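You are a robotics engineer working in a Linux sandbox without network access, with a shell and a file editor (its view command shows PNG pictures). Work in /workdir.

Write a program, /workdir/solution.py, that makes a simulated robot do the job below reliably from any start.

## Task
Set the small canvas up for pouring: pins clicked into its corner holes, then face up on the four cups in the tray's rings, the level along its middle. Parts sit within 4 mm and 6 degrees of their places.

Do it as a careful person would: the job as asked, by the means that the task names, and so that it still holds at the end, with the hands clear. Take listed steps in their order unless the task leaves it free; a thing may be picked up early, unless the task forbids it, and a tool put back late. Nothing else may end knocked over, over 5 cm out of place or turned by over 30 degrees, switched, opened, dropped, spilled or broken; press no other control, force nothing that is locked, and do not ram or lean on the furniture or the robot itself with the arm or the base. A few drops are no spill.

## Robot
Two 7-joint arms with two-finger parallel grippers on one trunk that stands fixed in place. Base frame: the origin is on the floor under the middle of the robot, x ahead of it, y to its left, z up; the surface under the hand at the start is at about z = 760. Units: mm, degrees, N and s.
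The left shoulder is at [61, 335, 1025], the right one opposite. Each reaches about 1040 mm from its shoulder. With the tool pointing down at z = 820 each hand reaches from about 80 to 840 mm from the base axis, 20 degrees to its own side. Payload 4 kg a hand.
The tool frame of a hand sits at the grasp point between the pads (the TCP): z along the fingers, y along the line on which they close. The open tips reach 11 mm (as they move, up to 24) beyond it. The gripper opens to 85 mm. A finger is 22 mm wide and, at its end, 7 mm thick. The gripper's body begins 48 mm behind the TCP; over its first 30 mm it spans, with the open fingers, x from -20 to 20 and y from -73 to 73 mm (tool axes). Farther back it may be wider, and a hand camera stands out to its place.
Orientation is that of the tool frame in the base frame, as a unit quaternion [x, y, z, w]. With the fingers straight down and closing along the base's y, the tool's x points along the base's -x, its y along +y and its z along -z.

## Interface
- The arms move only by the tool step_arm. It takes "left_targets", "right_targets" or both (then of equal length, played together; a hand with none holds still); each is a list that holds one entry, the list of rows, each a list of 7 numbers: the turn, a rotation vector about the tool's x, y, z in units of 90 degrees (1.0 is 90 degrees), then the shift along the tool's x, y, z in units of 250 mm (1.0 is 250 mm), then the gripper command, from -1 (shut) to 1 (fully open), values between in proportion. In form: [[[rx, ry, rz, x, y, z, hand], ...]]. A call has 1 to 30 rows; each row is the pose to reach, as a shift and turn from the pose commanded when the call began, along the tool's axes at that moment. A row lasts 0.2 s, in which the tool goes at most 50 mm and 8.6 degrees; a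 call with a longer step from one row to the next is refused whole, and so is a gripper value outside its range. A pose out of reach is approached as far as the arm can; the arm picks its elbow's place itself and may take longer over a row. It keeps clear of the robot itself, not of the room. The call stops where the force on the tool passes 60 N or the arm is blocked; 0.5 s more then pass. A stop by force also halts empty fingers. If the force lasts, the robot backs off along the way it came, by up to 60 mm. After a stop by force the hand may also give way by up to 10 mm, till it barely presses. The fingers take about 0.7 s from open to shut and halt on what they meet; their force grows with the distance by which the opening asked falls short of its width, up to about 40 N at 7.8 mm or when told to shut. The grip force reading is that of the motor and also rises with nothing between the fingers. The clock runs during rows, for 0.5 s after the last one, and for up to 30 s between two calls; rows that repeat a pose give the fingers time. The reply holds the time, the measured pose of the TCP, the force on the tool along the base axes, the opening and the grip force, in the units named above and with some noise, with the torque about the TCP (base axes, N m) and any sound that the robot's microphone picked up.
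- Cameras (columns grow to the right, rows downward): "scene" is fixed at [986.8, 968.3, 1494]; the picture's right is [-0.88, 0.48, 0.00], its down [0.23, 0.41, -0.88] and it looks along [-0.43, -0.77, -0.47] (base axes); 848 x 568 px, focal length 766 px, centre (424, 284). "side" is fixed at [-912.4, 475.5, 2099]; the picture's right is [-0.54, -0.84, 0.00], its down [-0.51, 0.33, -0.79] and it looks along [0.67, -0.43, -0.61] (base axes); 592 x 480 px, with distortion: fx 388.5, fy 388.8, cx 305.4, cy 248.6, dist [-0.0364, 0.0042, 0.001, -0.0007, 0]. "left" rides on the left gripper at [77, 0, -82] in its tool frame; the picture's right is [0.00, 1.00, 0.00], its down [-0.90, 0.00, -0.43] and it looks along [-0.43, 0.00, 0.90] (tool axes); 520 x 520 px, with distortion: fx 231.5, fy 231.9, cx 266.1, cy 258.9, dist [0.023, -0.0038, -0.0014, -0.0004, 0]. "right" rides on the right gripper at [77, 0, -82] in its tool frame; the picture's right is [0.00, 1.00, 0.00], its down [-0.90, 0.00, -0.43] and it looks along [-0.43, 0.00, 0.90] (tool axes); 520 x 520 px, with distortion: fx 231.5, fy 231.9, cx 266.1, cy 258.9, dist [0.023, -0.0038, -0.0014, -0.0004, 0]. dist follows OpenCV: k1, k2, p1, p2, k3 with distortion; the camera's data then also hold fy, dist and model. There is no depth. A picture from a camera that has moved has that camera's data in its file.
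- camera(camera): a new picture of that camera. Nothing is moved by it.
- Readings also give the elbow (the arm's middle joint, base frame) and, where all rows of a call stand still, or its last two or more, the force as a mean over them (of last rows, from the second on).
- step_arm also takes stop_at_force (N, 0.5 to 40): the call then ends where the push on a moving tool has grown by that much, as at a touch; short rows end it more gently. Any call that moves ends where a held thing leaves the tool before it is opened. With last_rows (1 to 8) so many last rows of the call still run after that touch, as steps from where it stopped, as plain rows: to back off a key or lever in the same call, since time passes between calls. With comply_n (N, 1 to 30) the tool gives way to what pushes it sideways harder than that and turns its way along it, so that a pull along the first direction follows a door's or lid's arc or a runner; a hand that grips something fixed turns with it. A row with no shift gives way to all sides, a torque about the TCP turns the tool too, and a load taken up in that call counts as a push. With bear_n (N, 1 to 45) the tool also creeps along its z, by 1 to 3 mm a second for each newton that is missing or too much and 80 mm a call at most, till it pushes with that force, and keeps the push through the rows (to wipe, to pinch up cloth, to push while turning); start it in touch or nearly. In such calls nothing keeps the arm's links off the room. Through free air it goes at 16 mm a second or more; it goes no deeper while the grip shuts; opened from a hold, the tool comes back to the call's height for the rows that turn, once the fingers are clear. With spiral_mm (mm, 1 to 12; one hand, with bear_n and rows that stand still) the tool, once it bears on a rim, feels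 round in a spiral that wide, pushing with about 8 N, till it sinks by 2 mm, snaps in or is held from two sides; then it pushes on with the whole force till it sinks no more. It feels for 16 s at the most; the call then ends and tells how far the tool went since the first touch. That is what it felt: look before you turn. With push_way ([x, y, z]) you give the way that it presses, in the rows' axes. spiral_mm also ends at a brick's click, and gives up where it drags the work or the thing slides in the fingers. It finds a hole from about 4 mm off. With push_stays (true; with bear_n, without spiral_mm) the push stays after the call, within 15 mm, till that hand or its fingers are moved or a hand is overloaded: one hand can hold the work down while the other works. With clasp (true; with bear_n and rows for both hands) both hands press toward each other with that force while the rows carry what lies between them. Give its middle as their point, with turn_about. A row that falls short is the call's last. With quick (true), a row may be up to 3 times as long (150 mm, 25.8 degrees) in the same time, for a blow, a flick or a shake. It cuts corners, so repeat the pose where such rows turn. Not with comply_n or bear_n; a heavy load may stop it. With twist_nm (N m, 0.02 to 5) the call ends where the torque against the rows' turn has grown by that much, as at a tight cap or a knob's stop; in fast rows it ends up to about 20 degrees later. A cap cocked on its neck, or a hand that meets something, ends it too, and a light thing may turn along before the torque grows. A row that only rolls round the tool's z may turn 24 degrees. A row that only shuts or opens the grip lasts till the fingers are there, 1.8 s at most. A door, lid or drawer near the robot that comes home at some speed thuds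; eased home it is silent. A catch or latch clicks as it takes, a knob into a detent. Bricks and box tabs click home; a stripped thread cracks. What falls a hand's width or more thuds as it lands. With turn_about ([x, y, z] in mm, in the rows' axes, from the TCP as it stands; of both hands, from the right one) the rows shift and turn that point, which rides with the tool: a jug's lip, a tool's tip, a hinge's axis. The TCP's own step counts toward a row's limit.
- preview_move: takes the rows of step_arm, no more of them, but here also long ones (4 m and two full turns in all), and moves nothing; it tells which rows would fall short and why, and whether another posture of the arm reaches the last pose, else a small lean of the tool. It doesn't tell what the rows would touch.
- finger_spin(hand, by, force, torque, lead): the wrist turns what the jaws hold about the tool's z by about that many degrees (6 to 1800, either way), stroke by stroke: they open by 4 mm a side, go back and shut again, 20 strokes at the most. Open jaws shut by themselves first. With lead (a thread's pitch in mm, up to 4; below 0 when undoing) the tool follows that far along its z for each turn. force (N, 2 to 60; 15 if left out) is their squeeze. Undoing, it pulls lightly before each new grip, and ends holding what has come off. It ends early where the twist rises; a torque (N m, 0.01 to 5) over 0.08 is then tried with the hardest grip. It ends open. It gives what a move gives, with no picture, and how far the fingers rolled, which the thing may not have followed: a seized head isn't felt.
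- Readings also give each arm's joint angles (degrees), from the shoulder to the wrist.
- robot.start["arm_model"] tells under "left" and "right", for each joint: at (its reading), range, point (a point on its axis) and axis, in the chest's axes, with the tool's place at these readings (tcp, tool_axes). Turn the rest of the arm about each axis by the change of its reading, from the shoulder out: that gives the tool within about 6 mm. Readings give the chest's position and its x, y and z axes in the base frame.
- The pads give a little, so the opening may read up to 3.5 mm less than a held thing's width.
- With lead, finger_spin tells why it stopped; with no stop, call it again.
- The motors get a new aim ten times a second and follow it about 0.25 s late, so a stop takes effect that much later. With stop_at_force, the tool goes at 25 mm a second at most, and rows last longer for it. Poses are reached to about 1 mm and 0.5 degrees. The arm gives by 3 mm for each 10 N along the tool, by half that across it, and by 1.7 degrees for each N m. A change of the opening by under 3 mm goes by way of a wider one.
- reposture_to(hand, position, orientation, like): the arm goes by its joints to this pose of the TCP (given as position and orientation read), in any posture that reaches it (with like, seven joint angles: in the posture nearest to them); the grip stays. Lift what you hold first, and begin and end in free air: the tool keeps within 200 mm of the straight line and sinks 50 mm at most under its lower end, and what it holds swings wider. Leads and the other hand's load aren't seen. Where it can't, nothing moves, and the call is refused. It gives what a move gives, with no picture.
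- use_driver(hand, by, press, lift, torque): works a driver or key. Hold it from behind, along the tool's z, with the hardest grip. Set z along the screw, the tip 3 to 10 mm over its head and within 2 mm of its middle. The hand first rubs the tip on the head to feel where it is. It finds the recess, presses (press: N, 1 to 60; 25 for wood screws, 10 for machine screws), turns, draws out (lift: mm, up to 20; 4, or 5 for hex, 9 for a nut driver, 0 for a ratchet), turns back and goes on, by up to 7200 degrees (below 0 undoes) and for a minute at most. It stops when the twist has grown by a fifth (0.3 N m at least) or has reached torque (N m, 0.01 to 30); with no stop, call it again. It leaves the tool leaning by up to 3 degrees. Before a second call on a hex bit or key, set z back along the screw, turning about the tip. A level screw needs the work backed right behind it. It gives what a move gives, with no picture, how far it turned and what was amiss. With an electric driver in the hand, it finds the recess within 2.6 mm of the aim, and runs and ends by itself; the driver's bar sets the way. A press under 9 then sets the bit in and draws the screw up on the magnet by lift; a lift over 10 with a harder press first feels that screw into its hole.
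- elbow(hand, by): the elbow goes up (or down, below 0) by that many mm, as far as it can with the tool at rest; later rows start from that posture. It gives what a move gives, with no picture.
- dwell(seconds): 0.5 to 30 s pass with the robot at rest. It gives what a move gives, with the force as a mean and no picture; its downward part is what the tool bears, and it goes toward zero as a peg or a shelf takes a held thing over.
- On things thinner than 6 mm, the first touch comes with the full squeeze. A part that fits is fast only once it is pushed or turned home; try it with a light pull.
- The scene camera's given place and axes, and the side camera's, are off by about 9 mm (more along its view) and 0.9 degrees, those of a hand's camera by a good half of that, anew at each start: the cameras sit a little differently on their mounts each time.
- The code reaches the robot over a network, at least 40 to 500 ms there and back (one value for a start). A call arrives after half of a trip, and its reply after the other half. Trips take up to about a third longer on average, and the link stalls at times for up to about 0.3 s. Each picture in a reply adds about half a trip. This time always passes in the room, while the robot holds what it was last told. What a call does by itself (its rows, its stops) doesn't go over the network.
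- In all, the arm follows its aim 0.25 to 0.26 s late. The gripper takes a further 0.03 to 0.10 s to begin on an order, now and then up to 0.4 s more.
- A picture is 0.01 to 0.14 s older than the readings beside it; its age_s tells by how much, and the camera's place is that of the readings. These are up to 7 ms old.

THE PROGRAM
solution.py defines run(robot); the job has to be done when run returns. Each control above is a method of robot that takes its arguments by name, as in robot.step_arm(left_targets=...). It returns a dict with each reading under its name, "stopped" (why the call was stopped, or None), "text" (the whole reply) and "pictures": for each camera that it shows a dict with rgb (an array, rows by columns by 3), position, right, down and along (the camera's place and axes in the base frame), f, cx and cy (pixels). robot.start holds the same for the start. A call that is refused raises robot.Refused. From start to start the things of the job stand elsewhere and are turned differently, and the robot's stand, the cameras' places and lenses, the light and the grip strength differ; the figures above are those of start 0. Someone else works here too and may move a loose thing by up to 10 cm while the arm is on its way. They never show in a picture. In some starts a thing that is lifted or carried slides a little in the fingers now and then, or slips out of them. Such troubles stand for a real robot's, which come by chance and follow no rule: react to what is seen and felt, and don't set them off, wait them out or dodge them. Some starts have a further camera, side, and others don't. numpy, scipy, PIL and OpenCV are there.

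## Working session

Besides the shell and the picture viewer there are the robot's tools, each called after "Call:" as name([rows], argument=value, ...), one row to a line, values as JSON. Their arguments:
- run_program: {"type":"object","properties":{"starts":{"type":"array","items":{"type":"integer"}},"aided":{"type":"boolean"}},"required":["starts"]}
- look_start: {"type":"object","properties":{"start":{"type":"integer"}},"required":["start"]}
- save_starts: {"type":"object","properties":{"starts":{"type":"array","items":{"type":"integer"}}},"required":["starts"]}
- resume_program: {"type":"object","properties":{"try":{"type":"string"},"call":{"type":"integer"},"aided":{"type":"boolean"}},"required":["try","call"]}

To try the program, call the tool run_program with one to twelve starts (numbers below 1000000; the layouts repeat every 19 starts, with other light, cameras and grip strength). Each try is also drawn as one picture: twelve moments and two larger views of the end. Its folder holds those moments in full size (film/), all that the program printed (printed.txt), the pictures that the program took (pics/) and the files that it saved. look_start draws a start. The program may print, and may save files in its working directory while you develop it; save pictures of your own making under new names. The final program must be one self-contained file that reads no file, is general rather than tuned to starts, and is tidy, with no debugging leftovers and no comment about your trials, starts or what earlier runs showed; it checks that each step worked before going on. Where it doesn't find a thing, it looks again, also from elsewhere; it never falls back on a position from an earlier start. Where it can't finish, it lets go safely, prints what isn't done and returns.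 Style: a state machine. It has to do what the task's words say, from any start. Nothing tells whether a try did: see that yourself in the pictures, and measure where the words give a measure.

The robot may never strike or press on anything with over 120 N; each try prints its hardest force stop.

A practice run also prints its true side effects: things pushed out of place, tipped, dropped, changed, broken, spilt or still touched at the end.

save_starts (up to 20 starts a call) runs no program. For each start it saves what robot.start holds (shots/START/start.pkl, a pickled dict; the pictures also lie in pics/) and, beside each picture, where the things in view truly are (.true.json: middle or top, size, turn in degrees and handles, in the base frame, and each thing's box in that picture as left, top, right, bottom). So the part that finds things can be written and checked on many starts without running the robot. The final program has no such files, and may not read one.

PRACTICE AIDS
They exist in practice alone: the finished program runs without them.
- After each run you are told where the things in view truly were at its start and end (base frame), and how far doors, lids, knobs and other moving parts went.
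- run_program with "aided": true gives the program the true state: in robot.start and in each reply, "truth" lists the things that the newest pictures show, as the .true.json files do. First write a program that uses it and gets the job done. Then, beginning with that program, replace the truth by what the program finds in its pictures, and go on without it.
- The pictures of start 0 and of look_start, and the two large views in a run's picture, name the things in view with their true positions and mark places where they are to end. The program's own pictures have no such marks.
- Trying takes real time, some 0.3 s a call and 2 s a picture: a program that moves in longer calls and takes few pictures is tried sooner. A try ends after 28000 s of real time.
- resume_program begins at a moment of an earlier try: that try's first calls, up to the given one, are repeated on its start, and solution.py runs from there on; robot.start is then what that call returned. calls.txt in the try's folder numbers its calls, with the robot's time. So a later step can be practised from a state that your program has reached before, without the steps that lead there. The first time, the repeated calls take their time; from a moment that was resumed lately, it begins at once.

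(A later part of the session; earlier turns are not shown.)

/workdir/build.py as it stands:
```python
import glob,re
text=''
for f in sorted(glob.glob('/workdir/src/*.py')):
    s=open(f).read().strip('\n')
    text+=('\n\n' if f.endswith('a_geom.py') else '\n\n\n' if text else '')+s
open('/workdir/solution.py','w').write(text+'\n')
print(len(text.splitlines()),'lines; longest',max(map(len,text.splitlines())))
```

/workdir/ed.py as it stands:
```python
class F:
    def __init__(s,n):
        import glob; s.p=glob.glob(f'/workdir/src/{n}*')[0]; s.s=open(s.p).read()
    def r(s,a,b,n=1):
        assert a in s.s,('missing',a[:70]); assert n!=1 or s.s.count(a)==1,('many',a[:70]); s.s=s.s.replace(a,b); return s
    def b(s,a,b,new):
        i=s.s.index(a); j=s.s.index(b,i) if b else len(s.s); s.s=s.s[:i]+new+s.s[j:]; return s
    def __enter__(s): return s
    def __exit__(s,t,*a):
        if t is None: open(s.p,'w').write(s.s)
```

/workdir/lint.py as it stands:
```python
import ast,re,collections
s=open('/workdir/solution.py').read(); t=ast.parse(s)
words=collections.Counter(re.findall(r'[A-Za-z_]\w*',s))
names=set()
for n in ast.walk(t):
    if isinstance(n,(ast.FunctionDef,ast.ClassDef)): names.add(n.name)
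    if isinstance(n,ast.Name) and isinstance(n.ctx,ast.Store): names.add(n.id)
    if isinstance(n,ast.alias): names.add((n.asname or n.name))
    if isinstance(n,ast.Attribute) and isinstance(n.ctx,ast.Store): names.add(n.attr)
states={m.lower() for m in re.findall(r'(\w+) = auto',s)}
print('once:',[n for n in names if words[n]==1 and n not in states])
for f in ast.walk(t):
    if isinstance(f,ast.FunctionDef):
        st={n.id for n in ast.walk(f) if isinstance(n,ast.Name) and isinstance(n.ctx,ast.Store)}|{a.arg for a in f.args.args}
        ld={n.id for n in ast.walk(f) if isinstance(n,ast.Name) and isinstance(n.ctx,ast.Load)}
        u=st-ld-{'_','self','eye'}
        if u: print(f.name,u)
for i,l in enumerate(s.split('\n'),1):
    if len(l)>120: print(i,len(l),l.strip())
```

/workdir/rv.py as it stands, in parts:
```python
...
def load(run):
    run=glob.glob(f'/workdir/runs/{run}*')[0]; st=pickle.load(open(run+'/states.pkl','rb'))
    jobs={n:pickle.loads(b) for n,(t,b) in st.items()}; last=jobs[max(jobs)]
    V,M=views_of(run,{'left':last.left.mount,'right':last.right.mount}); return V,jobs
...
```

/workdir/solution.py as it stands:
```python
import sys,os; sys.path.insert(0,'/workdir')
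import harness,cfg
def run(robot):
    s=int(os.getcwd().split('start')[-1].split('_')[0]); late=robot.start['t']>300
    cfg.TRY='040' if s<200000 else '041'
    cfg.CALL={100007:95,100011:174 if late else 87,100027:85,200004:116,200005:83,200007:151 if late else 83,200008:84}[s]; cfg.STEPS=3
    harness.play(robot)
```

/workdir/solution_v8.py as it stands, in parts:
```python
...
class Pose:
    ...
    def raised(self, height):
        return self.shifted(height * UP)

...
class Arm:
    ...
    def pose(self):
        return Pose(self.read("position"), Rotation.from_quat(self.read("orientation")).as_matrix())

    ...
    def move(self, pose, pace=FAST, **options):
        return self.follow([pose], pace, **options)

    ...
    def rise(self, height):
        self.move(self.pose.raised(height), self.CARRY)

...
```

```bash
cd /workdir && for r in runs/05[1-6]_*; do echo $r; tail -9 $r/log.txt | sed 's/  */ /g' | cut -c1-190; done
```

```text
runs/051_start100007
96 step l 17 t260 [666.2 186.5 934.2] yaw80 z0 F [-0.4 0.3 0. ] w 30.4 0.1 [ 22 49 22 54 -17 80 -84] 
97 camera left #0 PRESS_PIN
98 step l 13 t264 [654.6 129.8 893.5] yaw80 z25 F [ 0.1 -0.3 -0.3] w 30.4 0.1 [ 40 59 32 47 -3 84 -101] 
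99 camera left #1 PRESS_PIN
 > refit canvas_back_shape from <674.2 241.1 777.3 y177.3 e0.1 z0.2> [<674.0 240.8 777.5 y177.4 e0.0 z0.1> 0.99]
 > fit from <756.7 177.0 801.5 y-180.0 e-90.0 z90.0> [<756.7 177.0 801.5 y-180.0 e-90.0 z90.0> 0.00]
!! PRESS_PIN: the pin isn't in its hole
== 99 RECOVER real 11
== END 99
runs/052_start100011
175 step l 21 t369 [709.1 196.9 932.1] yaw81 z1 F [ 0. -0.1 -0. ] w 29.5 0.0 [ 11 56 -4 38 4 86 -94] 
176 camera left #0 PRESS_PIN
177 step l 9 t372 [661.9 150.3 893.6] yaw60 z25 F [ 0.3 -0.3 -0.2] w 29.5 0.1 [ 30 50 3 63 25 69 -98] 
178 camera left #1 PRESS_PIN
 > refit canvas_back_shape from <718.3 249.0 777.4 y118.2 e-0.0 z0.1> [<718.3 249.8 777.5 y118.6 e-0.0 z0.1> 0.86]
 > fit from <729.9 353.6 801.6 y-180.0 e-90.0 z90.0> [<729.9 353.6 801.6 y-180.0 e-90.0 z90.0> 0.00]
!! PRESS_PIN: the pin isn't in its hole
== 178 RECOVER real 10
== END 178
runs/053_start200007
 > fit from <817.1 231.4 801.4 y-180.0 e-90.0 z90.0> [<817.8 231.9 803.7 y-126.0 e-88.0 z88.8> 1.61]
88 step l 16 t207 [824.3 232.9 861. ] yaw-0 z12 F [ 0.5 0.6 -0.2] w 0.0 25.6 [ 8 69 0 23 1 76 -8] 
89 step l 2 t208 [823.3 232.5 851.2] yaw-0 z12 F [ 0.6 -0.4 -0.3] w 0.0 26.1 [ 8 69 0 25 1 74 -8] 
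90 step l 4 t209 [822.7 231.3 842.2] yaw0 z12 F [ 0. -0.5 0. ] w 0.0 25.0 [ 8 69 0 26 1 73 -8] 3 : as much as was asked 
91 step l 6 t211 [828.4 231. 833.9] yaw0 z13 F [1.5 0. 9.1] w 0.0 25.1 [ 8 69 1 28 1 70 -9] {'heard': 'snap'}
92 step l 6 t213 [820.3 231.7 837.6] yaw-0 z11 F [ 2.3 -0.6 3.6] w 0.0 24.9 [ 8 69 0 27 1 73 -8] 
93 step l 3 t215 [819.5 233.4 872.2] yaw-0 z11 F [ 0.1 0.4 -0.6] w 0.0 26.0 [ 8 69 0 21 1 79 -8] 
== 93 CHOOSE real 25
== END 93
runs/054_start200007
152 step l 8 t332 [635.4 123.8 897.9] yaw40 z25 F [-0.2 -0.6 -0.1] w 30.2 0.0 [ 37 42 10 78 21 53 -82] 
153 camera left #0 PRESS_PIN
154 step l 15 t336 [723.1 173.6 937.3] yaw100 z12 F [ 0.1 -0. 0.4] w 30.2 0.1 [ 10 55 5 40 -16 82 -105] 
155 camera left #1 PRESS_PIN
 > refit canvas_back_shape from <719.3 193.8 777.2 y56.1 e-0.1 z0.1> [<720.1 193.7 777.3 y57.5 e0.0 z0.0> 0.89]
 > fit from <715.5 298.0 801.3 y-180.0 e-90.0 z90.0> [<721.3 299.7 810.3 y-66.9 e-88.4 z90.6> 1.15]
!! PRESS_PIN: the pin isn't in its hole
== 155 RECOVER real 9
== END 155
runs/055_start200008
90 step l 11 t213 [818.4 203.5 861.4] yaw0 z12 F [-0.3 -1.2 -0.6] w 0.3 17.1 [ 6 70 -28 24 30 77 -17] 
91 step l 3 t214 [819.6 202.6 851.2] yaw-0 z12 F [ 0.4 0. -0.1] w 0.3 17.2 [ 5 71 -28 24 30 76 -17] 
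92 step l 4 t216 [820.1 203. 842.1] yaw0 z12 F [-0.6 1.4 0.8] w 0.3 11.5 [ 6 71 -27 25 29 75 -17] 3 : as much as was asked 
93 step l 6 t218 [824.8 202.8 837.6] yaw0 z13 F [ 2.2 0. 10.6] w 0.3 11.4 [ 5 71 -27 27 30 72 -18] 
94 step l 6 t220 [828.1 202.8 832.8] yaw1 z14 F [ 5.2 0.2 19.2] w 0.3 10.8 [ 5 71 -27 28 30 70 -19] {'heard': 'snap'}
95 step l 7 t223 [817.4 202.5 837.1] yaw-0 z11 F [ 4.7 1.2 16. ] w 0.3 11.4 [ 6 72 -27 24 29 76 -17] 
96 step l 3 t224 [813. 202.7 861.3] yaw-0 z10 F [ 0.1 -0.6 0.3] w 0.3 17.1 [ 7 72 -27 18 28 82 -15] 
== 96 CHOOSE real 33
== END 96
runs/056_start200005
 > fit from <711.2 99.3 801.3 y-180.0 e-90.0 z90.0> [<711.6 99.0 803.5 y141.7 e-88.8 z89.0> 1.10]
89 step l 15 t197 [712.4 99.5 858.2] yaw0 z0 F [0.5 0. 0.4] w 0.0 22.1 [ 27 65 30 34 -27 85 -11] 
90 step l 2 t198 [711.9 98. 850. ] yaw-0 z0 F [0.7 0. 0.5] w 0.0 22.3 [ 27 66 30 34 -27 84 -10] 
91 step l 4 t199 [711.8 98.4 839.6] yaw-0 z0 F [-1.2 0.3 0.1] w 0.0 22.2 [ 27 66 30 36 -27 82 -10] 3 : as much as was asked 
92 step l 6 t201 [712.3 98.1 836. ] yaw-0 z0 F [-3.2 1.4 12.3] w 0.0 19.2 [ 27 66 30 36 -27 81 -10] {'heard': 'snap'}
93 step l 4 t202 [712. 98.4 835.9] yaw0 z0 F [0.2 0.8 5.8] w 0.0 20.5 [ 27 66 30 35 -27 82 -10] 
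94 step l 3 t204 [711.1 98.6 870.3] yaw0 z1 F [-0.4 0.1 -0.1] w 0.0 22.1 [ 26 65 29 31 -26 88 -12] 
== 94 CHOOSE real 33
== END 94
```

```bash
cd /workdir && python - <<'E'
from ed import F
with F('k') as f:
    f.r('''        arm.move(press, Arm.CREEP)      # a canvas that juts over the board tips up, and is let down gently
        arm.rise(40)
''','''        arm.move(arm.pose.raised(30), Arm.CREEP)    # a canvas that juts over the board tips up; let it down gently
        arm.rise(30)
''')
E
python build.py && python lint.py && cp solution.py solution_v9.py && diff solution_v8.py solution.py | head -120
```

```text
2265 lines; longest 120
once: ['__matmul__']
1010c1010
<     FAST, CARRY, SLOW = (45.0, 8.0), (25.0, 7.0), (10.0, 3.0)   # mm and degrees a row
---
>     FAST, CARRY, SLOW, CREEP = (45.0, 8.0), (25.0, 7.0), (10.0, 3.0), (3.0, 3.0)   # mm and degrees a row
1063c1063
<         if stopped and "spiral_mm" not in options and "as much as was asked" not in stopped:
---
>         if stopped and "bear_n" not in options and "as much as was asked" not in stopped:
1104a1105,1108
>     def bear_down(self, force, rows, **options):
>         """Push straight down with that force on what the tool touches. Tells whether the call was stopped."""
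>         return self.step([Pose()] * rows, bear_n=force, push_way=(self.pose.R.T @ -UP).tolist(), **options)
> 
1849c1853
<         arm.move(arm.pose.shifted(22 * way), (3.0, 3.0), bear_n=3)
---
>         arm.move(arm.pose.shifted(22 * way), Arm.CREEP, bear_n=3)
1901c1905
<                 arm.step([Pose()] * 3, bear_n=9, spiral_mm=4, push_way=(arm.pose.R.T @ -UP).tolist())
---
>                 arm.bear_down(9, 3, spiral_mm=4)
1907a1912,1914
>         finally:
>             if self.rig.snaps > snaps:
>                 self.clicked.add(corner)
1910,1911d1916
<         if self.rig.snaps > snaps:
<             self.clicked.add(corner)
1926,1930c1931,1939
<         for force in (18, 26, 34, 40):
<             if self.rig.snaps == snaps:
<                 arm.lower(press.raised(-30), force)
<         arm.rise(45)
<         if self.rig.snaps == snaps:
---
>         require(arm.lower(press.raised(-20), 3) > 1.5, "the fingertips miss the pin's knob")
>         for force in (18, 25, 32, 38):
>             if self.rig.snaps > snaps or arm.bear_down(force, 6):
>                 break
>         if self.rig.snaps > snaps:
>             self.clicked.add(corner)
>         arm.move(arm.pose.raised(30), Arm.CREEP)    # a canvas that juts over the board tips up; let it down gently
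>         arm.rise(30)
>         if corner not in self.clicked:
1933c1942
<         self.clicked.add(corner)
---
>             self.clicked.add(corner)
1938a1948
>         """Measure the tray anew. Tells whether it is seen about where it was."""
1940,1941c1950,1953
<         require(share > 0.3 and tray.gap(self.scene.tray)[0] < 6, "the tray is no longer where it was seen")
<         self.scene.tray = tray
---
>         found = share > 0.3 and tray.gap(self.scene.tray)[0] < 6
>         if found:
>             self.scene.tray = tray
>         return found
2004a2017,2029
>     def hover_over_ring(self, arm, home):
>         """Bring the held cup over its ring and make sure of the tray. Gives the hand's picture from there.
>         Hand and cup may hide the rings; then the tray is looked at from over its middle."""
>         blocks = self.scene.blocks()
>         arm.travel(home.raised(30), blocks, then=[home], rest=2)
>         view = arm.look()
>         if self.refit_tray([view]):
>             return view
>         arm.travel(Pose([*self.scene.tray.p[:2], home.p[2] + 90], home.R), blocks, rest=2)
>         require(self.refit_tray([arm.look()]), "the tray is no longer where it was seen")
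>         arm.travel(home.raised(30), blocks, then=[home], rest=2)
>         return arm.look()
> 
2011,2013c2036
<         arm.travel(home.raised(30), scene.blocks(), then=[home], rest=2)
<         view = arm.look()
<         self.refit_tray([view])
---
>         view = self.hover_over_ring(arm, home)
2121c2144
<             self.refit_tray(views)
---
>             require(self.refit_tray(views), "the tray is no longer where it was seen")
```

Call:
run_program(starts=[417,436,405,407,408,409,410,411,412,413,415,403])

```text
start 417: the program ran to its end; ended at 1257 s after 713 calls; force stops 0; side effects: none; picture: runs/057_start417/film.png
truly, at the start (base frame, mm): drip tray middle [720.0, 50.0, 776.0], turned -90.0 degrees; riser cup middle [534.0, 56.0, 793.0], turned -62.0 degrees; riser cup middle [730.0, -296.0, 793.0], turned 119.0 degrees; riser cup middle [744.0, -163.0, 793.0], turned -75.0 degrees; riser cup middle [849.0, -154.0, 793.0], turned 89.0 degrees; small canvas middle [778.0, 349.0, 777.0], turned -101.0 degrees; pocket level middle [523.0, -157.0, 783.0], turned -107.0 degrees; giant push pin middle [509.0, 228.0, 769.0], turned -172.0 degrees; giant push pin middle [585.0, 184.0, 777.0], turned 106.0 degrees; giant push pin middle [570.0, 426.0, 777.0], turned 100.0 degrees; giant push pin middle [542.0, 331.0, 777.0], turned -66.0 degrees; cork block middle [585.0, 310.0, 776.0], turned -90.0 degrees; blue work board middle [685.0, 50.0, 764.0], turned -90.0 degrees
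truly, at the end (base frame, mm): drip tray middle [720.0, 50.0, 776.0], turned -90.0 degrees; riser cup middle [659.0, 135.0, 797.0], turned -47.0 degrees; riser cup middle [659.0, -35.0, 797.0], turned 118.0 degrees; riser cup middle [781.0, 136.0, 797.0], turned -90.0 degrees; riser cup middle [782.0, -36.0, 797.0], turned 89.0 degrees; small canvas middle [722.0, 51.0, 855.0], turned -90.0 degrees; pocket level middle [523.0, -157.0, 783.0], turned -107.0 degrees; giant push pin middle [782.0, 136.0, 839.0], turned 6.0 degrees; giant push pin middle [662.0, 137.0, 839.0], turned 29.0 degrees; cork block middle [585.0, 309.0, 776.0], turned -90.0 degrees; blue work board middle [685.0, 50.0, 764.0], turned -90.0 degrees
PICK_LEVEL: the level is no longer where it was seen
PICK_LEVEL: the level is no longer where it was seen
PICK_LEVEL: the level is no longer where it was seen
PICK_LEVEL: the level is no longer where it was seen
PICK_LEVEL: the level is no longer where it was seen
PICK_LEVEL: the level is no longer where it was seen
PICK_LEVEL: the level is no longer where it was seen
PICK_LEVEL: the level is no longer where it was seen
PICK_LEVEL: the level is no longer where it was seen
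PICK_LEVEL: the level is no longer where it was seen
PICK_LEVEL: the level is no longer where it was seen
PICK_LEVEL: the level is no longer where it was seen
Not done: level on the canvas

start 436: the program ran to its end; ended at 891 s after 469 calls; force stops 0; side effects: none; picture: runs/057_start436/film.png
truly, at the start (base frame, mm): drip tray middle [720.0, 50.0, 776.0], turned -90.0 degrees; riser cup middle [534.0, 56.0, 793.0], turned -62.0 degrees; riser cup middle [730.0, -296.0, 793.0], turned 119.0 degrees; riser cup middle [744.0, -163.0, 793.0], turned -75.0 degrees; riser cup middle [849.0, -154.0, 793.0], turned 89.0 degrees; small canvas middle [778.0, 349.0, 777.0], turned -101.0 degrees; pocket level middle [523.0, -157.0, 783.0], turned -107.0 degrees; giant push pin middle [509.0, 228.0, 769.0], turned -172.0 degrees; giant push pin middle [585.0, 184.0, 777.0], turned 106.0 degrees; giant push pin middle [570.0, 426.0, 777.0], turned 100.0 degrees; giant push pin middle [542.0, 331.0, 777.0], turned -66.0 degrees; cork block middle [585.0, 310.0, 776.0], turned -90.0 degrees; blue work board middle [685.0, 50.0, 764.0], turned -90.0 degrees
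truly, at the end (base frame, mm): drip tray middle [720.0, 50.0, 776.0], turned -90.0 degrees; riser cup middle [660.0, 135.0, 797.0], turned -47.0 degrees; riser cup middle [658.0, -36.0, 797.0], turned 119.0 degrees; riser cup middle [779.0, 136.0, 797.0], turned -90.0 degrees; riser cup middle [780.0, -36.0, 797.0], turned 89.0 degrees; small canvas middle [720.0, 51.0, 855.0], turned -90.0 degrees; pocket level middle [720.0, 49.0, 879.0], turned 90.0 degrees; giant push pin middle [780.0, -35.0, 840.0], turned -85.0 degrees; giant push pin middle [780.0, 136.0, 839.0], turned -26.0 degrees; giant push pin middle [660.0, -35.0, 839.0], turned 127.0 degrees; giant push pin middle [660.0, 136.0, 839.0], turned 29.0 degrees; cork block middle [585.0, 310.0, 776.0], turned -90.0 degrees
The canvas is set up for pouring.

start 405: the program ran to its end; ended at 860 s after 436 calls; force stops 0; side effects: none; picture: runs/057_start405/film.png
truly, at the start (base frame, mm): drip tray middle [605.0, -3.0, 776.0], turned -90.0 degrees; riser cup middle [444.0, -1.0, 793.0], turned 98.0 degrees; riser cup middle [488.0, -323.0, 793.0], turned -28.0 degrees; riser cup middle [663.0, -216.0, 793.0], turned 113.0 degrees; riser cup middle [680.0, -420.0, 785.0], turned -58.0 degrees; small canvas middle [682.0, 238.0, 777.0], turned -5.0 degrees; pocket level middle [420.0, -147.0, 783.0], turned -84.0 degrees; giant push pin middle [399.0, 175.0, 771.0], turned 73.0 degrees; giant push pin middle [457.0, 379.0, 774.0], turned -176.0 degrees; giant push pin middle [419.0, 85.0, 777.0], turned -45.0 degrees; giant push pin middle [510.0, 207.0, 777.0], turned -170.0 degrees; cork block middle [472.0, 258.0, 776.0], turned -90.0 degrees; blue work board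 middle [570.0, -2.0, 764.0], turned -90.0 degrees; teal paint bottle middle [874.0, 92.0, 870.0], turned -91.0 degrees; gold paint bottle middle [873.0, 47.0, 870.0], turned -91.0 degrees; cream paint bottle middle [874.0, 3.0, 870.0], turned -91.0 degrees
truly, at the end (base frame, mm): drip tray middle [605.0, -3.0, 776.0], turned -90.0 degrees; riser cup middle [665.0, -89.0, 797.0], turned 98.0 degrees; riser cup middle [547.0, 84.0, 797.0], turned -13.0 degrees; riser cup middle [665.0, 82.0, 797.0], turned 111.0 degrees; riser cup middle [545.0, -88.0, 797.0], turned -57.0 degrees; small canvas middle [605.0, -2.0, 855.0], turned -90.0 degrees; pocket level middle [605.0, -2.0, 879.0], turned -91.0 degrees; giant push pin middle [545.0, -87.0, 839.0], turned -177.0 degrees; giant push pin middle [666.0, 83.0, 839.0], turned -54.0 degrees; giant push pin middle [546.0, 84.0, 839.0], turned 147.0 degrees; cork block middle [472.0, 258.0, 776.0], turned -90.0 degrees; pour stand leaflet middle [579.0, 672.0, 893.0], turned -57.0 degrees
truly, parts that move: teal paint bottle nozzle turns from 0 (shut) to 180 (open) degrees: 0 at the start, 0 to 0 on the way, 0 at the end
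PICK_CUP: the cup has moved
The canvas is set up for pouring.

start 407: the program ran to its end; ended at 922 s after 394 calls; force stops 0; side effects: none; picture: runs/057_start407/film.png
truly, at the start (base frame, mm): drip tray middle [635.0, 8.0, 776.0], turned -89.0 degrees; riser cup middle [460.0, 24.0, 793.0], turned -92.0 degrees; riser cup middle [408.0, -266.0, 791.0], turned 118.0 degrees; riser cup middle [681.0, -229.0, 793.0], turned -120.0 degrees; riser cup middle [686.0, -346.0, 793.0], turned 60.0 degrees; small canvas middle [645.0, 273.0, 777.0], turned -90.0 degrees; pocket level middle [497.0, -354.0, 783.0], turned 93.0 degrees; giant push pin middle [537.0, 329.0, 777.0], turned -172.0 degrees; giant push pin middle [409.0, -5.0, 769.0], turned -177.0 degrees; giant push pin middle [409.0, 107.0, 769.0], turned 5.0 degrees; giant push pin middle [406.0, 231.0, 771.0], turned 88.0 degrees; cork block middle [485.0, 260.0, 776.0], turned -90.0 degrees; blue work board middle [585.0, 0.0, 764.0], turned -90.0 degrees; teal paint bottle middle [874.0, 92.0, 870.0], turned -91.0 degrees; gold paint bottle middle [873.0, 47.0, 870.0], turned -91.0 degrees; cream paint bottle middle [874.0, 3.0, 870.0], turned -91.0 degrees
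truly, at the end (base frame, mm): drip tray middle [635.0, 8.0, 776.0], turned -89.0 degrees; riser cup middle [693.0, 93.0, 797.0], turned -137.0 degrees; riser cup middle [573.0, 92.0, 797.0], turned 89.0 degrees; riser cup middle [695.0, -76.0, 797.0], turned -120.0 degrees; riser cup middle [576.0, -78.0, 797.0], turned 59.0 degrees; small canvas middle [634.0, 8.0, 855.0], turned -89.0 degrees; pocket level middle [635.0, 8.0, 879.0], turned 91.0 degrees; giant push pin middle [573.0, 93.0, 839.0], turned -1.0 degrees; giant push pin middle [693.0, 95.0, 839.0], turned -56.0 degrees; giant push pin middle [576.0, -78.0, 839.0], turned 27.0 degrees; cork block middle [485.0, 260.0, 776.0], turned -90.0 degrees; pour stand leaflet middle [583.0, 670.0, 893.0], turned -58.0 degrees
The canvas is set up for pouring.

start 408: the program ran to its end; ended at 923 s after 473 calls; force stops 0; side effects: none; picture: runs/057_start408/film.png
truly, at the start (base frame, mm): drip tray middle [620.0, 0.0, 776.0], turned -90.0 degrees; riser cup middle [571.0, -283.0, 793.0], turned 51.0 degrees; riser cup middle [589.0, -374.0, 793.0], turned 174.0 degrees; riser cup middle [690.0, -215.0, 793.0], turned 50.0 degrees; riser cup middle [690.0, -310.0, 793.0], turned 120.0 degrees; small canvas middle [642.0, 292.0, 777.0], turned -14.0 degrees; pocket level middle [432.0, -85.0, 783.0], turned 94.0 degrees; giant push pin middle [480.0, 95.0, 777.0], turned 65.0 degrees; giant push pin middle [404.0, 59.0, 779.0], turned -97.0 degrees; giant push pin middle [403.0, 313.0, 769.0], turned 159.0 degrees; giant push pin middle [400.0, 162.0, 769.0], turned 19.0 degrees; cork block middle [485.0, 260.0, 776.0], turned -90.0 degrees; blue work board middle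 [585.0, 0.0, 764.0], turned -90.0 degrees; teal paint bottle middle [874.0, 92.0, 870.0], turned -91.0 degrees; gold paint bottle middle [873.0, 47.0, 870.0], turned -91.0 degrees; cream paint bottle middle [874.0, 3.0, 870.0], turned -91.0 degrees
truly, at the end (base frame, mm): drip tray middle [640.0, 42.0, 776.0], turned -91.0 degrees; riser cup middle [698.0, -44.0, 797.0], turned 50.0 degrees; riser cup middle [578.0, -43.0, 797.0], turned 173.0 degrees; riser cup middle [701.0, 126.0, 797.0], turned 49.0 degrees; riser cup middle [582.0, 129.0, 797.0], turned 120.0 degrees; small canvas middle [640.0, 41.0, 855.0], turned -91.0 degrees; pocket level middle [640.0, 39.0, 879.0], turned 89.0 degrees; giant push pin middle [702.0, 125.0, 839.0], turned 82.0 degrees; cork block middle [485.0, 260.0, 776.0], turned -90.0 degrees; pour stand leaflet middle [578.0, 652.0, 893.0], turned -60.0 degrees
truly, parts that move: dark blue paint bottle nozzle turns from 0 (shut) to 180 (open) degrees: 0 at the start, 0 to 0 on the way, 0 at the end
PICK_PIN: the fingers don't get round the pin
PICK_LEVEL: the fingers missed the level
The canvas is set up for pouring.

start 409: the program ran to its end; ended at 723 s after 388 calls; force stops 0; side effects: none; picture: runs/057_start409/film.png
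truly, at the start (base frame, mm): drip tray middle [610.0, -82.0, 776.0], turned -89.0 degrees; riser cup middle [443.0, -174.0, 793.0], turned 45.0 degrees; riser cup middle [589.0, -486.0, 790.0], turned -79.0 degrees; riser cup middle [704.0, -290.0, 793.0], turned -180.0 degrees; riser cup middle [684.0, -392.0, 793.0], turned 121.0 degrees; small canvas middle [674.0, 241.0, 777.0], turned -3.0 degrees; pocket level middle [467.0, -412.0, 783.0], turned 97.0 degrees; giant push pin middle [523.0, 105.0, 777.0], turned -88.0 degrees; giant push pin middle [517.0, 188.0, 777.0], turned 25.0 degrees; giant push pin middle [426.0, -36.0, 777.0], turned 67.0 degrees; giant push pin middle [420.0, -104.0, 777.0], turned -7.0 degrees; cork block middle [473.0, 176.0, 776.0], turned -89.0 degrees; blue work board middle [575.0, -83.0, 764.0], turned -89.0 degrees
truly, at the end (base frame, mm): drip tray middle [610.0, -82.0, 776.0], turned -89.0 degrees; riser cup middle [668.0, 3.0, 797.0], turned 45.0 degrees; riser cup middle [551.0, -168.0, 797.0], turned -79.0 degrees; riser cup middle [671.0, -168.0, 797.0], turned -179.0 degrees; riser cup middle [549.0, 3.0, 797.0], turned 121.0 degrees; small canvas middle [611.0, -82.0, 855.0], turned -89.0 degrees; pocket level middle [611.0, -82.0, 879.0], turned 90.0 degrees; giant push pin middle [552.0, -168.0, 839.0], turned -36.0 degrees; pour stand leaflet middle [580.0, 578.0, 893.0], turned -63.0 degrees; cork block middle [473.0, 176.0, 776.0], turned -89.0 degrees
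truly, parts that move: dryer switch slides from 0 (shut) to 16 (open) mm: -0 at the start, -0 to -0 on the way, -0 at the end; dark blue paint bottle nozzle turns from 0 (shut) to 180 (open) degrees: 0 at the start, 0 to 0 on the way, 0 at the end
The canvas is set up for pouring.

start 410: the program ran to its end; ended at 807 s after 408 calls; force stops 0; side effects: none; picture: runs/057_start410/film.png
truly, at the start (base frame, mm): drip tray middle [622.0, -86.0, 776.0], turned -91.0 degrees; riser cup middle [530.0, -268.0, 793.0], turned -6.0 degrees; riser cup middle [429.0, -134.0, 793.0], turned 111.0 degrees; riser cup middle [674.0, -489.0, 790.0], turned -85.0 degrees; riser cup middle [649.0, -386.0, 793.0], turned -13.0 degrees; small canvas middle [654.0, 186.0, 777.0], turned -91.0 degrees; pocket level middle [506.0, -377.0, 783.0], turned -176.0 degrees; giant push pin middle [536.0, 262.0, 777.0], turned -32.0 degrees; giant push pin middle [475.0, 48.0, 777.0], turned -11.0 degrees; giant push pin middle [462.0, 242.0, 777.0], turned -29.0 degrees; giant push pin middle [435.0, -34.0, 777.0], turned 54.0 degrees; cork block middle [493.0, 177.0, 776.0], turned -91.0 degrees; blue work board middle [587.0, -85.0, 764.0], turned -91.0 degrees; teal paint bottle middle [874.0, -8.0, 870.0], turned -91.0 degrees; gold paint bottle middle [873.0, -53.0, 870.0], turned -91.0 degrees; cream paint bottle middle [874.0, -97.0, 870.0], turned -91.0 degrees
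truly, at the end (base frame, mm): drip tray middle [622.0, -86.0, 776.0], turned -91.0 degrees; riser cup middle [683.0, -2.0, 797.0], turned -6.0 degrees; riser cup middle [680.0, -175.0, 797.0], turned 111.0 degrees; riser cup middle [559.0, -170.0, 797.0], turned -84.0 degrees; riser cup middle [563.0, 2.0, 797.0], turned -13.0 degrees; small canvas middle [622.0, -85.0, 855.0], turned -91.0 degrees; pocket level middle [623.0, -84.0, 879.0], turned -92.0 degrees; giant push pin middle [564.0, 2.0, 839.0], turned 46.0 degrees; giant push pin middle [560.0, -169.0, 839.0], turned 40.0 degrees; pour stand leaflet middle [591.0, 559.0, 893.0], turned -66.0 degrees; cork block middle [493.0, 177.0, 776.0], turned -91.0 degrees
truly, parts that move: dryer switch slides from 0 (shut) to 16 (open) mm: -0 at the start, -0 to -0 on the way, -0 at the end
The canvas is set up for pouring.

start 411: the program ran to its end; ended at 931 s after 491 calls; force stops 0; side effects: none; picture: runs/057_start411/film.png
truly, at the start (base frame, mm): drip tray middle [670.0, 0.0, 776.0], turned -90.0 degrees; riser cup middle [661.0, -267.0, 793.0], turned 67.0 degrees; riser cup middle [625.0, -404.0, 790.0], turned 111.0 degrees; riser cup middle [808.0, -215.0, 792.0], turned -95.0 degrees; riser cup middle [784.0, -332.0, 793.0], turned 11.0 degrees; small canvas middle [714.0, 239.0, 777.0], turned -1.0 degrees; pocket level middle [526.0, -178.0, 783.0], turned -170.0 degrees; giant push pin middle [433.0, 279.0, 769.0], turned 144.0 degrees; giant push pin middle [481.0, 192.0, 777.0], turned 26.0 degrees; giant push pin middle [575.0, 241.0, 777.0], turned -24.0 degrees; giant push pin middle [483.0, 124.0, 777.0], turned -89.0 degrees; cork block middle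 [535.0, 260.0, 776.0], turned -90.0 degrees; blue work board middle [635.0, 0.0, 764.0], turned -90.0 degrees
truly, at the end (base frame, mm): drip tray middle [670.0, 0.0, 776.0], turned -90.0 degrees; riser cup middle [730.0, -84.0, 797.0], turned 67.0 degrees; riser cup middle [610.0, -86.0, 797.0], turned 110.0 degrees; riser cup middle [730.0, 85.0, 797.0], turned -98.0 degrees; riser cup middle [610.0, 86.0, 797.0], turned 13.0 degrees; small canvas middle [670.0, 2.0, 855.0], turned 90.0 degrees; pocket level middle [669.0, 2.0, 879.0], turned -90.0 degrees; giant push pin middle [610.0, 87.0, 839.0], turned -103.0 degrees; giant push pin middle [730.0, 87.0, 839.0], turned 56.0 degrees; giant push pin middle [730.0, -84.0, 839.0], turned -95.0 degrees; giant push pin middle [610.0, -84.0, 839.0], turned 77.0 degrees; cork block middle [533.0, 261.0, 776.0], turned -90.0 degrees; pour stand leaflet middle [646.0, 677.0, 893.0], turned -62.0 degrees
SEAT_PIN: the left arm stopped in row 20 (left hand): the held thing left the tool; the commanded pose is now the measured one
SEAT_PIN: the pin has shifted in the left hand
PICK_CUP: a cup isn't in sight
The canvas is set up for pouring.

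start 412: the program ran to its end; ended at 764 s after 419 calls; force stops 0; side effects: none; picture: runs/057_start412/film.png
truly, at the start (base frame, mm): drip tray middle [670.0, -100.0, 776.0], turned -90.0 degrees; riser cup middle [474.0, -343.0, 793.0], turned -99.0 degrees; riser cup middle [624.0, -502.0, 790.0], turned 137.0 degrees; riser cup middle [795.0, -297.0, 793.0], turned 17.0 degrees; riser cup middle [728.0, -474.0, 793.0], turned 91.0 degrees; small canvas middle [720.0, 193.0, 777.0], turned -123.0 degrees; pocket level middle [478.0, -221.0, 783.0], turned 84.0 degrees; giant push pin middle [442.0, -24.0, 769.0], turned -21.0 degrees; giant push pin middle [567.0, 235.0, 777.0], turned 162.0 degrees; giant push pin middle [499.0, -51.0, 777.0], turned 117.0 degrees; giant push pin middle [466.0, 95.0, 773.0], turned -67.0 degrees; cork block middle [535.0, 160.0, 776.0], turned -90.0 degrees; blue work board middle [635.0, -100.0, 764.0], turned -90.0 degrees; teal paint bottle middle [924.0, -8.0, 870.0], turned -91.0 degrees; gold paint bottle middle [923.0, -53.0, 870.0], turned -91.0 degrees
truly, at the end (base frame, mm): drip tray middle [670.0, -100.0, 776.0], turned -90.0 degrees; riser cup middle [730.0, -186.0, 797.0], turned -99.0 degrees; riser cup middle [609.0, -185.0, 797.0], turned 136.0 degrees; riser cup middle [729.0, -14.0, 797.0], turned 17.0 degrees; riser cup middle [610.0, -15.0, 797.0], turned 91.0 degrees; small canvas middle [670.0, -99.0, 855.0], turned -90.0 degrees; pocket level middle [671.0, -99.0, 879.0], turned 90.0 degrees; giant push pin middle [730.0, -14.0, 839.0], turned -150.0 degrees; giant push pin middle [610.0, -14.0, 839.0], turned 20.0 degrees; giant push pin middle [610.0,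 -185.0, 839.0], turned 174.0 degrees; pour stand leaflet middle [637.0, 568.0, 893.0], turned -57.0 degrees; cork block middle [535.0, 159.0, 776.0], turned -89.0 degrees
truly, parts that move: teal paint bottle nozzle turns from 0 (shut) to 180 (open) degrees: 0 at the start, 0 to 0 on the way, 0 at the end; dark blue paint bottle nozzle turns from 0 (shut) to 180 (open) degrees: 0 at the start, 0 to 0 on the way, 0 at the end
PICK_PIN: the fingers missed the pin
The canvas is set up for pouring.

start 413: the program ran to its end; ended at 804 s after 443 calls; force stops 0; side effects: none; picture: runs/057_start413/film.png
truly, at the start (base frame, mm): drip tray middle [670.0, -50.0, 776.0], turned -90.0 degrees; riser cup middle [475.0, -173.0, 793.0], turned -30.0 degrees; riser cup middle [606.0, -446.0, 791.0], turned 34.0 degrees; riser cup middle [740.0, -265.0, 793.0], turned 50.0 degrees; riser cup middle [747.0, -441.0, 792.0], turned 87.0 degrees; small canvas middle [718.0, 250.0, 777.0], turned 118.0 degrees; pocket level middle [485.0, -321.0, 783.0], turned -107.0 degrees; giant push pin middle [495.0, 249.0, 777.0], turned 155.0 degrees; giant push pin middle [489.0, 48.0, 777.0], turned 88.0 degrees; giant push pin middle [490.0, 124.0, 777.0], turned 91.0 degrees; giant push pin middle [577.0, 261.0, 777.0], turned -33.0 degrees; cork block middle [535.0, 210.0, 776.0], turned -90.0 degrees; blue work board middle [635.0, -50.0, 764.0], turned -90.0 degrees; teal paint bottle middle [924.0, 42.0, 870.0], turned -91.0 degrees; paint cup middle [810.0, -625.0, 816.0], turned -70.0 degrees; gold paint bottle middle [923.0, -3.0, 870.0], turned -91.0 degrees
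truly, at the end (base frame, mm): drip tray middle [670.0, -50.0, 776.0], turned -90.0 degrees; riser cup middle [731.0, -137.0, 797.0], turned -30.0 degrees; riser cup middle [609.0, -136.0, 797.0], turned 35.0 degrees; riser cup middle [730.0, 35.0, 797.0], turned 61.0 degrees; riser cup middle [611.0, 36.0, 797.0], turned 87.0 degrees; small canvas middle [671.0, -50.0, 855.0], turned 90.0 degrees; pocket level middle [671.0, -48.0, 879.0], turned -90.0 degrees; giant push pin middle [731.0, 36.0, 839.0], turned -179.0 degrees; giant push pin middle [611.0, 36.0, 839.0], turned 79.0 degrees; pour stand leaflet middle [625.0, 620.0, 893.0], turned -60.0 degrees; cork block middle [535.0, 210.0, 776.0], turned -90.0 degrees
truly, parts that move: teal paint bottle nozzle turns from 0 (shut) to 180 (open) degrees: 0 at the start, 0 to 0 on the way, 0 at the end
PICK_PIN: the pin has moved
The canvas is set up for pouring.

start 415: the program ran to its end; ended at 729 s after 391 calls; force stops 0; side effects: none; picture: runs/057_start415/film.png
truly, at the start (base frame, mm): drip tray middle [620.0, 0.0, 776.0], turned -90.0 degrees; riser cup middle [406.0, -289.0, 791.0], turned 50.0 degrees; riser cup middle [538.0, -389.0, 792.0], turned 2.0 degrees; riser cup middle [628.0, -376.0, 793.0], turned -164.0 degrees; riser cup middle [722.0, -364.0, 793.0], turned 175.0 degrees; small canvas middle [645.0, 273.0, 777.0], turned -90.0 degrees; pocket level middle [532.0, -217.0, 783.0], turned -51.0 degrees; giant push pin middle [521.0, 314.0, 777.0], turned -162.0 degrees; giant push pin middle [550.0, 436.0, 769.0], turned -17.0 degrees; giant push pin middle [444.0, 327.0, 777.0], turned 79.0 degrees; giant push pin middle [445.0, 61.0, 777.0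], turned -9.0 degrees; cork block middle [485.0, 260.0, 776.0], turned -90.0 degrees; blue work board middle [585.0, 0.0, 764.0], turned -90.0 degrees; teal paint bottle middle [874.0, 92.0, 870.0], turned -91.0 degrees; stand cup middle [837.0, -425.0, 786.0], turned -10.0 degrees; dark blue paint bottle middle [876.0, -91.0, 870.0], turned -92.0 degrees
truly, at the end (base frame, mm): drip tray middle [620.0, 0.0, 776.0], turned -90.0 degrees; riser cup middle [680.0, 85.0, 797.0], turned -70.0 degrees; riser cup middle [560.0, -86.0, 797.0], turned 2.0 degrees; riser cup middle [560.0, 86.0, 797.0], turned -164.0 degrees; riser cup middle [679.0, -85.0, 797.0], turned 175.0 degrees; small canvas middle [620.0, 0.0, 855.0], turned -90.0 degrees; pocket level middle [620.0, -1.0, 879.0], turned -90.0 degrees; giant push pin middle [680.0, 85.0, 839.0], turned -12.0 degrees; cork block middle [485.0, 260.0, 776.0], turned -90.0 degrees; pour stand leaflet middle [583.0, 681.0, 893.0], turned -59.0 degrees
The canvas is set up for pouring.

start 403: the program ran to its end; ended at 734 s after 405 calls; force stops 0; side effects: none; picture: runs/057_start403/film.png
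truly, at the start (base frame, mm): drip tray middle [670.0, 0.0, 776.0], turned -90.0 degrees; riser cup middle [604.0, -195.0, 793.0], turned -106.0 degrees; riser cup middle [566.0, -351.0, 793.0], turned 151.0 degrees; riser cup middle [779.0, -208.0, 793.0], turned 95.0 degrees; riser cup middle [744.0, -353.0, 793.0], turned -177.0 degrees; small canvas middle [727.0, 310.0, 777.0], turned 84.0 degrees; pocket level middle [457.0, -179.0, 775.0], turned -93.0 degrees; giant push pin middle [501.0, 156.0, 777.0], turned -171.0 degrees; giant push pin middle [489.0, 57.0, 777.0], turned -103.0 degrees; giant push pin middle [585.0, 175.0, 777.0], turned 153.0 degrees; giant push pin middle [484.0, 328.0, 777.0], turned 4.0 degrees; cork block middle [535.0, 260.0, 776.0], turned -90.0 degrees; blue work board middle [635.0, 0.0, 764.0], turned -90.0 degrees; teal paint bottle middle [924.0, 92.0, 870.0], turned -91.0 degrees; gold paint bottle middle [923.0, 47.0, 870.0], turned -91.0 degrees; cream paint bottle middle [924.0, 3.0, 870.0], turned -91.0 degrees
truly, at the end (base frame, mm): drip tray middle [670.0, 0.0, 776.0], turned -90.0 degrees; riser cup middle [730.0, 85.0, 797.0], turned -121.0 degrees; riser cup middle [610.0, -86.0, 797.0], turned 150.0 degrees; riser cup middle [730.0, -86.0, 797.0], turned 95.0 degrees; riser cup middle [610.0, 86.0, 797.0], turned -177.0 degrees; small canvas middle [671.0, 0.0, 856.0], turned 90.0 degrees; pocket level middle [671.0, -1.0, 880.0], turned 90.0 degrees; giant push pin middle [611.0, 86.0, 839.0], turned 33.0 degrees; giant push pin middle [731.0, 86.0, 839.0], turned 90.0 degrees; giant push pin middle [610.0, -85.0, 839.0], turned 137.0 degrees; cork block middle [535.0, 260.0, 776.0], turned -90.0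 degrees; pour stand leaflet middle [623.0, 669.0, 893.0], turned -59.0 degrees
The canvas is set up for pouring.
```

```bash
cd /workdir; ls runs/057_start417/pics | grep png | tail -32 | while read f; do echo -n "$f "; python3 -c "import json;d=json.load(open('runs/057_start417/pics/${f%.png}.json'));print(d['position'],d['along'])"; done; timeout 60 python -c "
import cv2,numpy as np,glob
fs=sorted(glob.glob('runs/057_start417/pics/*.png'))[-12:]
ims=[cv2.resize(cv2.putText(cv2.imread(f),f[-14:-4],(10,30),0,1,(0,0,255),2),(400,400)) for f in fs]
cv2.imwrite('v/a.png',np.vstack([np.hstack(ims[i:i+4]) for i in (0,4,8)]))
"; grep -n "def level_shape" -A14 src/f_things.py; grep -n "def find_level" -B45 -A40 src/f_things.py
```

```text
686_right.png [539.0, -141.2, 998.2] [-0.3253, -0.2785, -0.9036]
688_right.png [539.7, -46.5, 967.8] [-0.135, -0.7578, -0.6384]
695_left.png [551.5, 382.3, 1145.4] [-0.3537, 0.0022, -0.9354]
697_left.png [694.7, 379.4, 1150.1] [-0.2959, 0.0047, -0.9552]
699_left.png [696.8, 131.1, 1150.6] [-0.3041, 0.0007, -0.9527]
701_left.png [551.4, 128.9, 1144.6] [-0.3444, 0.0024, -0.9388]
704_right.png [548.6, -378.8, 1149.0] [-0.3478, 0.0033, -0.9376]
706_right.png [692.8, -380.2, 1151.4] [-0.3035, 0.0004, -0.9529]
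708_right.png [694.8, -129.4, 1148.6] [-0.2927, 0.0039, -0.9562]
710_right.png [549.3, -130.8, 1148.3] [-0.3553, 0.0022, -0.9348]
713_right.png [535.1, -139.5, 994.4] [-0.3265, -0.2759, -0.904]
715_right.png [542.7, -48.6, 969.4] [-0.1317, -0.7551, -0.6423]
721_left.png [564.6, 343.2, 1148.4] [-0.351, 0.008, -0.9363]
723_left.png [703.5, 351.4, 1149.6] [-0.2984, -0.0052, -0.9545]
725_left.png [708.7, 95.2, 1150.9] [-0.2985, 0.0047, -0.9544]
727_left.png [562.7, 97.6, 1144.9] [-0.35, 0.0001, -0.9368]
730_right.png [560.2, -414.1, 1148.5] [-0.3488, 0.0049, -0.9372]
733_right.png [707.8, -412.9, 1149.9] [-0.3048, 0.0017, -0.9525]
735_right.png [703.7, -162.5, 1150.9] [-0.2949, 0.0038, -0.9555]
737_right.png [560.3, -164.7, 1146.9] [-0.3485, -0.0012, -0.9373]
740_right.png [537.4, -139.4, 999.7] [-0.3252, -0.2805, -0.9031]
742_right.png [540.1, -47.0, 964.7] [-0.1315, -0.7543, -0.6432]
748_left.png [557.9, 414.0, 1147.5] [-0.3499, 0.0048, -0.9367]
750_left.png [710.6, 412.6, 1148.5] [-0.2979, -0.0019, -0.9545]
752_left.png [711.2, 163.0, 1148.6] [-0.3044, 0.0073, -0.9525]
754_left.png [561.7, 159.0, 1146.4] [-0.3455, 0.0044, -0.9384]
757_right.png [562.2, -343.9, 1146.6] [-0.3498, -0.0032, -0.9368]
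759_right.png [709.6, -348.9, 1147.9] [-0.2996, 0.0035, -0.954]
761_right.png [707.6, -98.1, 1154.8] [-0.2994, 0.0054, -0.9542]
763_right.png [562.2, -100.1, 1145.9] [-0.3476, 0.0014, -0.9376]
766_right.png [538.5, -140.6, 996.1] [-0.3295, -0.2707, -0.9045]
769_right.png [539.0, -47.8, 965.4] [-0.1286, -0.759, -0.6383]
76:def level_shape(eye):
77-    edge = box_outline(LEVEL - [5, 0.6, 0.6], eye, 3.5, ends=False)
78-    return [("yellow", edge[:, (np.abs(edge[0, :, 0]) > 24) | (edge[0, :, 2] < 0)])]
79-
80-
81-def find_tray(views):
82-    def rings(x, y):
83-        off = np.abs(np.hypot(x - CORNERS[-1, 0], y - CORNERS[-1, 1]) - RING_RADIUS)
84-        return off < 4, (off > 8) & (off < 14)
85-
86-    chart = Chart(views, RING_Z, half=(300, 400))
87-    score, guess = chart.match(chart.colour("orange"), rings, 155, range(0, 180, 3))
88-    return guess.raised(BOARD_Z + TRAY[2] - RING_Z) if score > 0.08 else None
89-
90-
169-    return cup_shape if upright(cup) else tipped_cup_shape
170-
171-
172-def fit_cup(guess, views):
173-    return refit(shape_of_cup(guess), guess, views, [4, 4, 3, 8, 8, 0])
174-
175-
176-def round_things(views, z, radius, blur, bright):
177-    """A chart, and how surely a round thing is at each place of it. Unless `bright`, it may be dark as well."""
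178-    chart, power = Chart(views, z), 1 if bright else 2
179-    slopes = [np.tensordot([-1, -1j], np.gradient(layer), 1) for layer in chart.layers(lambda view: view.tone("white"))]
180-    slopes = [(slope / (np.abs(slope) + 8)) ** power for slope in slopes]
181-    stencil = chart.stencil(radius + 2.5 * blur)
182-    ring = np.exp(-((np.linalg.norm(stencil, axis=-1) - radius) / blur) ** 2)
183-    kernel = (unit(stencil) @ [1, 1j, 0]) ** power * ring / ring.sum()
184-    return chart, sum(cv2.filter2D(chart.mean([part(slope) for slope in slopes]), -1, part(kernel).astype(np.float32))
185-                      for part in (np.real, np.imag))
186-
187-
188-def find_cups(views, may_lie, count):
189-    """Up to so many cups: those that stand upside down, and if they are too few, those that lie on their sides."""
190-    def is_new(places):
191-        return np.all([may_lie(places)] + [np.linalg.norm((places - cup.p)[..., :2], axis=-1) > 40 for cup in cups], 0)
192-
193-    def keep(fits, least):
194-        for cup, share in sorted(fits, key=lambda pair: -pair[1]):
195-            if share > least and cup.p[2] > TABLE_Z + 19 and is_new(cup.p) and len(cups) < count:
196-                cups.append(cup)
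197-
198-    def fit_tipped(place):
199-        near = [view for view in views if view.sees(view.project(place[None]))[0]]
200-        starts = (Pose(place, rot_z(yaw) @ CUP_ON_SIDE) for yaw in range(0, 360, 45))
201-        rough = best_of(fit(tipped_cup_shape, start, near, [12, 12, 12, 20, 20, 0], (12, 7, 4, 2)) for start in starts)
202-        return fit_cup(rough[0], near) if len(near) > 1 else (rough[0], 0.0)
203-
204-    cups = []
205-    chart, score = round_things(views, BOARD_Z + 2 * CUP_HALF - 2, CUP_TOP, 3, True)
206-    tops = chart.peaks(score * is_new(chart.places), 0.27)[:9]
207-    keep((fit_cup(Pose(top).raised(-CUP_HALF), views) for top in tops), 0.5)
208-    if len(cups) < count:
209-        chart, score = round_things(views, BOARD_Z + CUP_HALF, 27, 4, False)
210-        keep(map(fit_tipped, chart.peaks(score * is_new(chart.places), 0.04)[:14]), 0.52)
211-    return cups
212-
213-
214:def find_level(views, may_lie, support, centre=(620, 0), **area):
215-    """The level, upright or on its side, and its merit. `support` gives the height of the surface under a place."""
216-    def bar(x, y):
217-        return within(x, y, [70, 11]), within(x, y, [90, 36]) & ~within(x, y, [76, 24])
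218-
219-    chart = Chart(views, support(np.array([*centre, 0])) + LEVEL[2], centre, **area)
220-    score, guess = chart.match(chart.colour("yellow"), bar, 100, range(0, 180, 4), may_lie)
221-    vial, fits = grid(range(-16, 17, 4), [0], [9]), []
222-    for half, roll in ((LEVEL[2], 0), (LEVEL[1], 90), (LEVEL[1], -90)) if score > 0.22 else ():
223-        start = guess.nudged([0, 0, support(guess.p) + half - guess.p[2], roll, 0, 0])
224-        slack = [8, 6, 0.7, 0.3, 1.5, 2] if roll == 0 else [8, 0.7, 6, 0.3, 2, 1.5]
225-        pose, share = fit(level_shape, start, views, slack, (12, 6, 3, 2))
226-        if share < 0.65:
227-            askew, askew_share = fit_loose(level_shape, start, views)
228-            lean = rotvec(start.R.T @ askew.R)[0]       # the fingers take this out of it as they shut
229-            righted = askew.nudged([0, 0, 0, -lean, 0, 0])
230-            pose, share = best_of([(pose, share), (righted, askew_share - 0.1 - abs(lean) / 250)])
231-        greens = [sample(view.colour("green"), view.project(pose.out(vial))).mean() for view in views]
232-        fits.append((pose, share + np.mean(sorted(greens)[-2:])))
233-    return best_of(fits)
234-
235-
```

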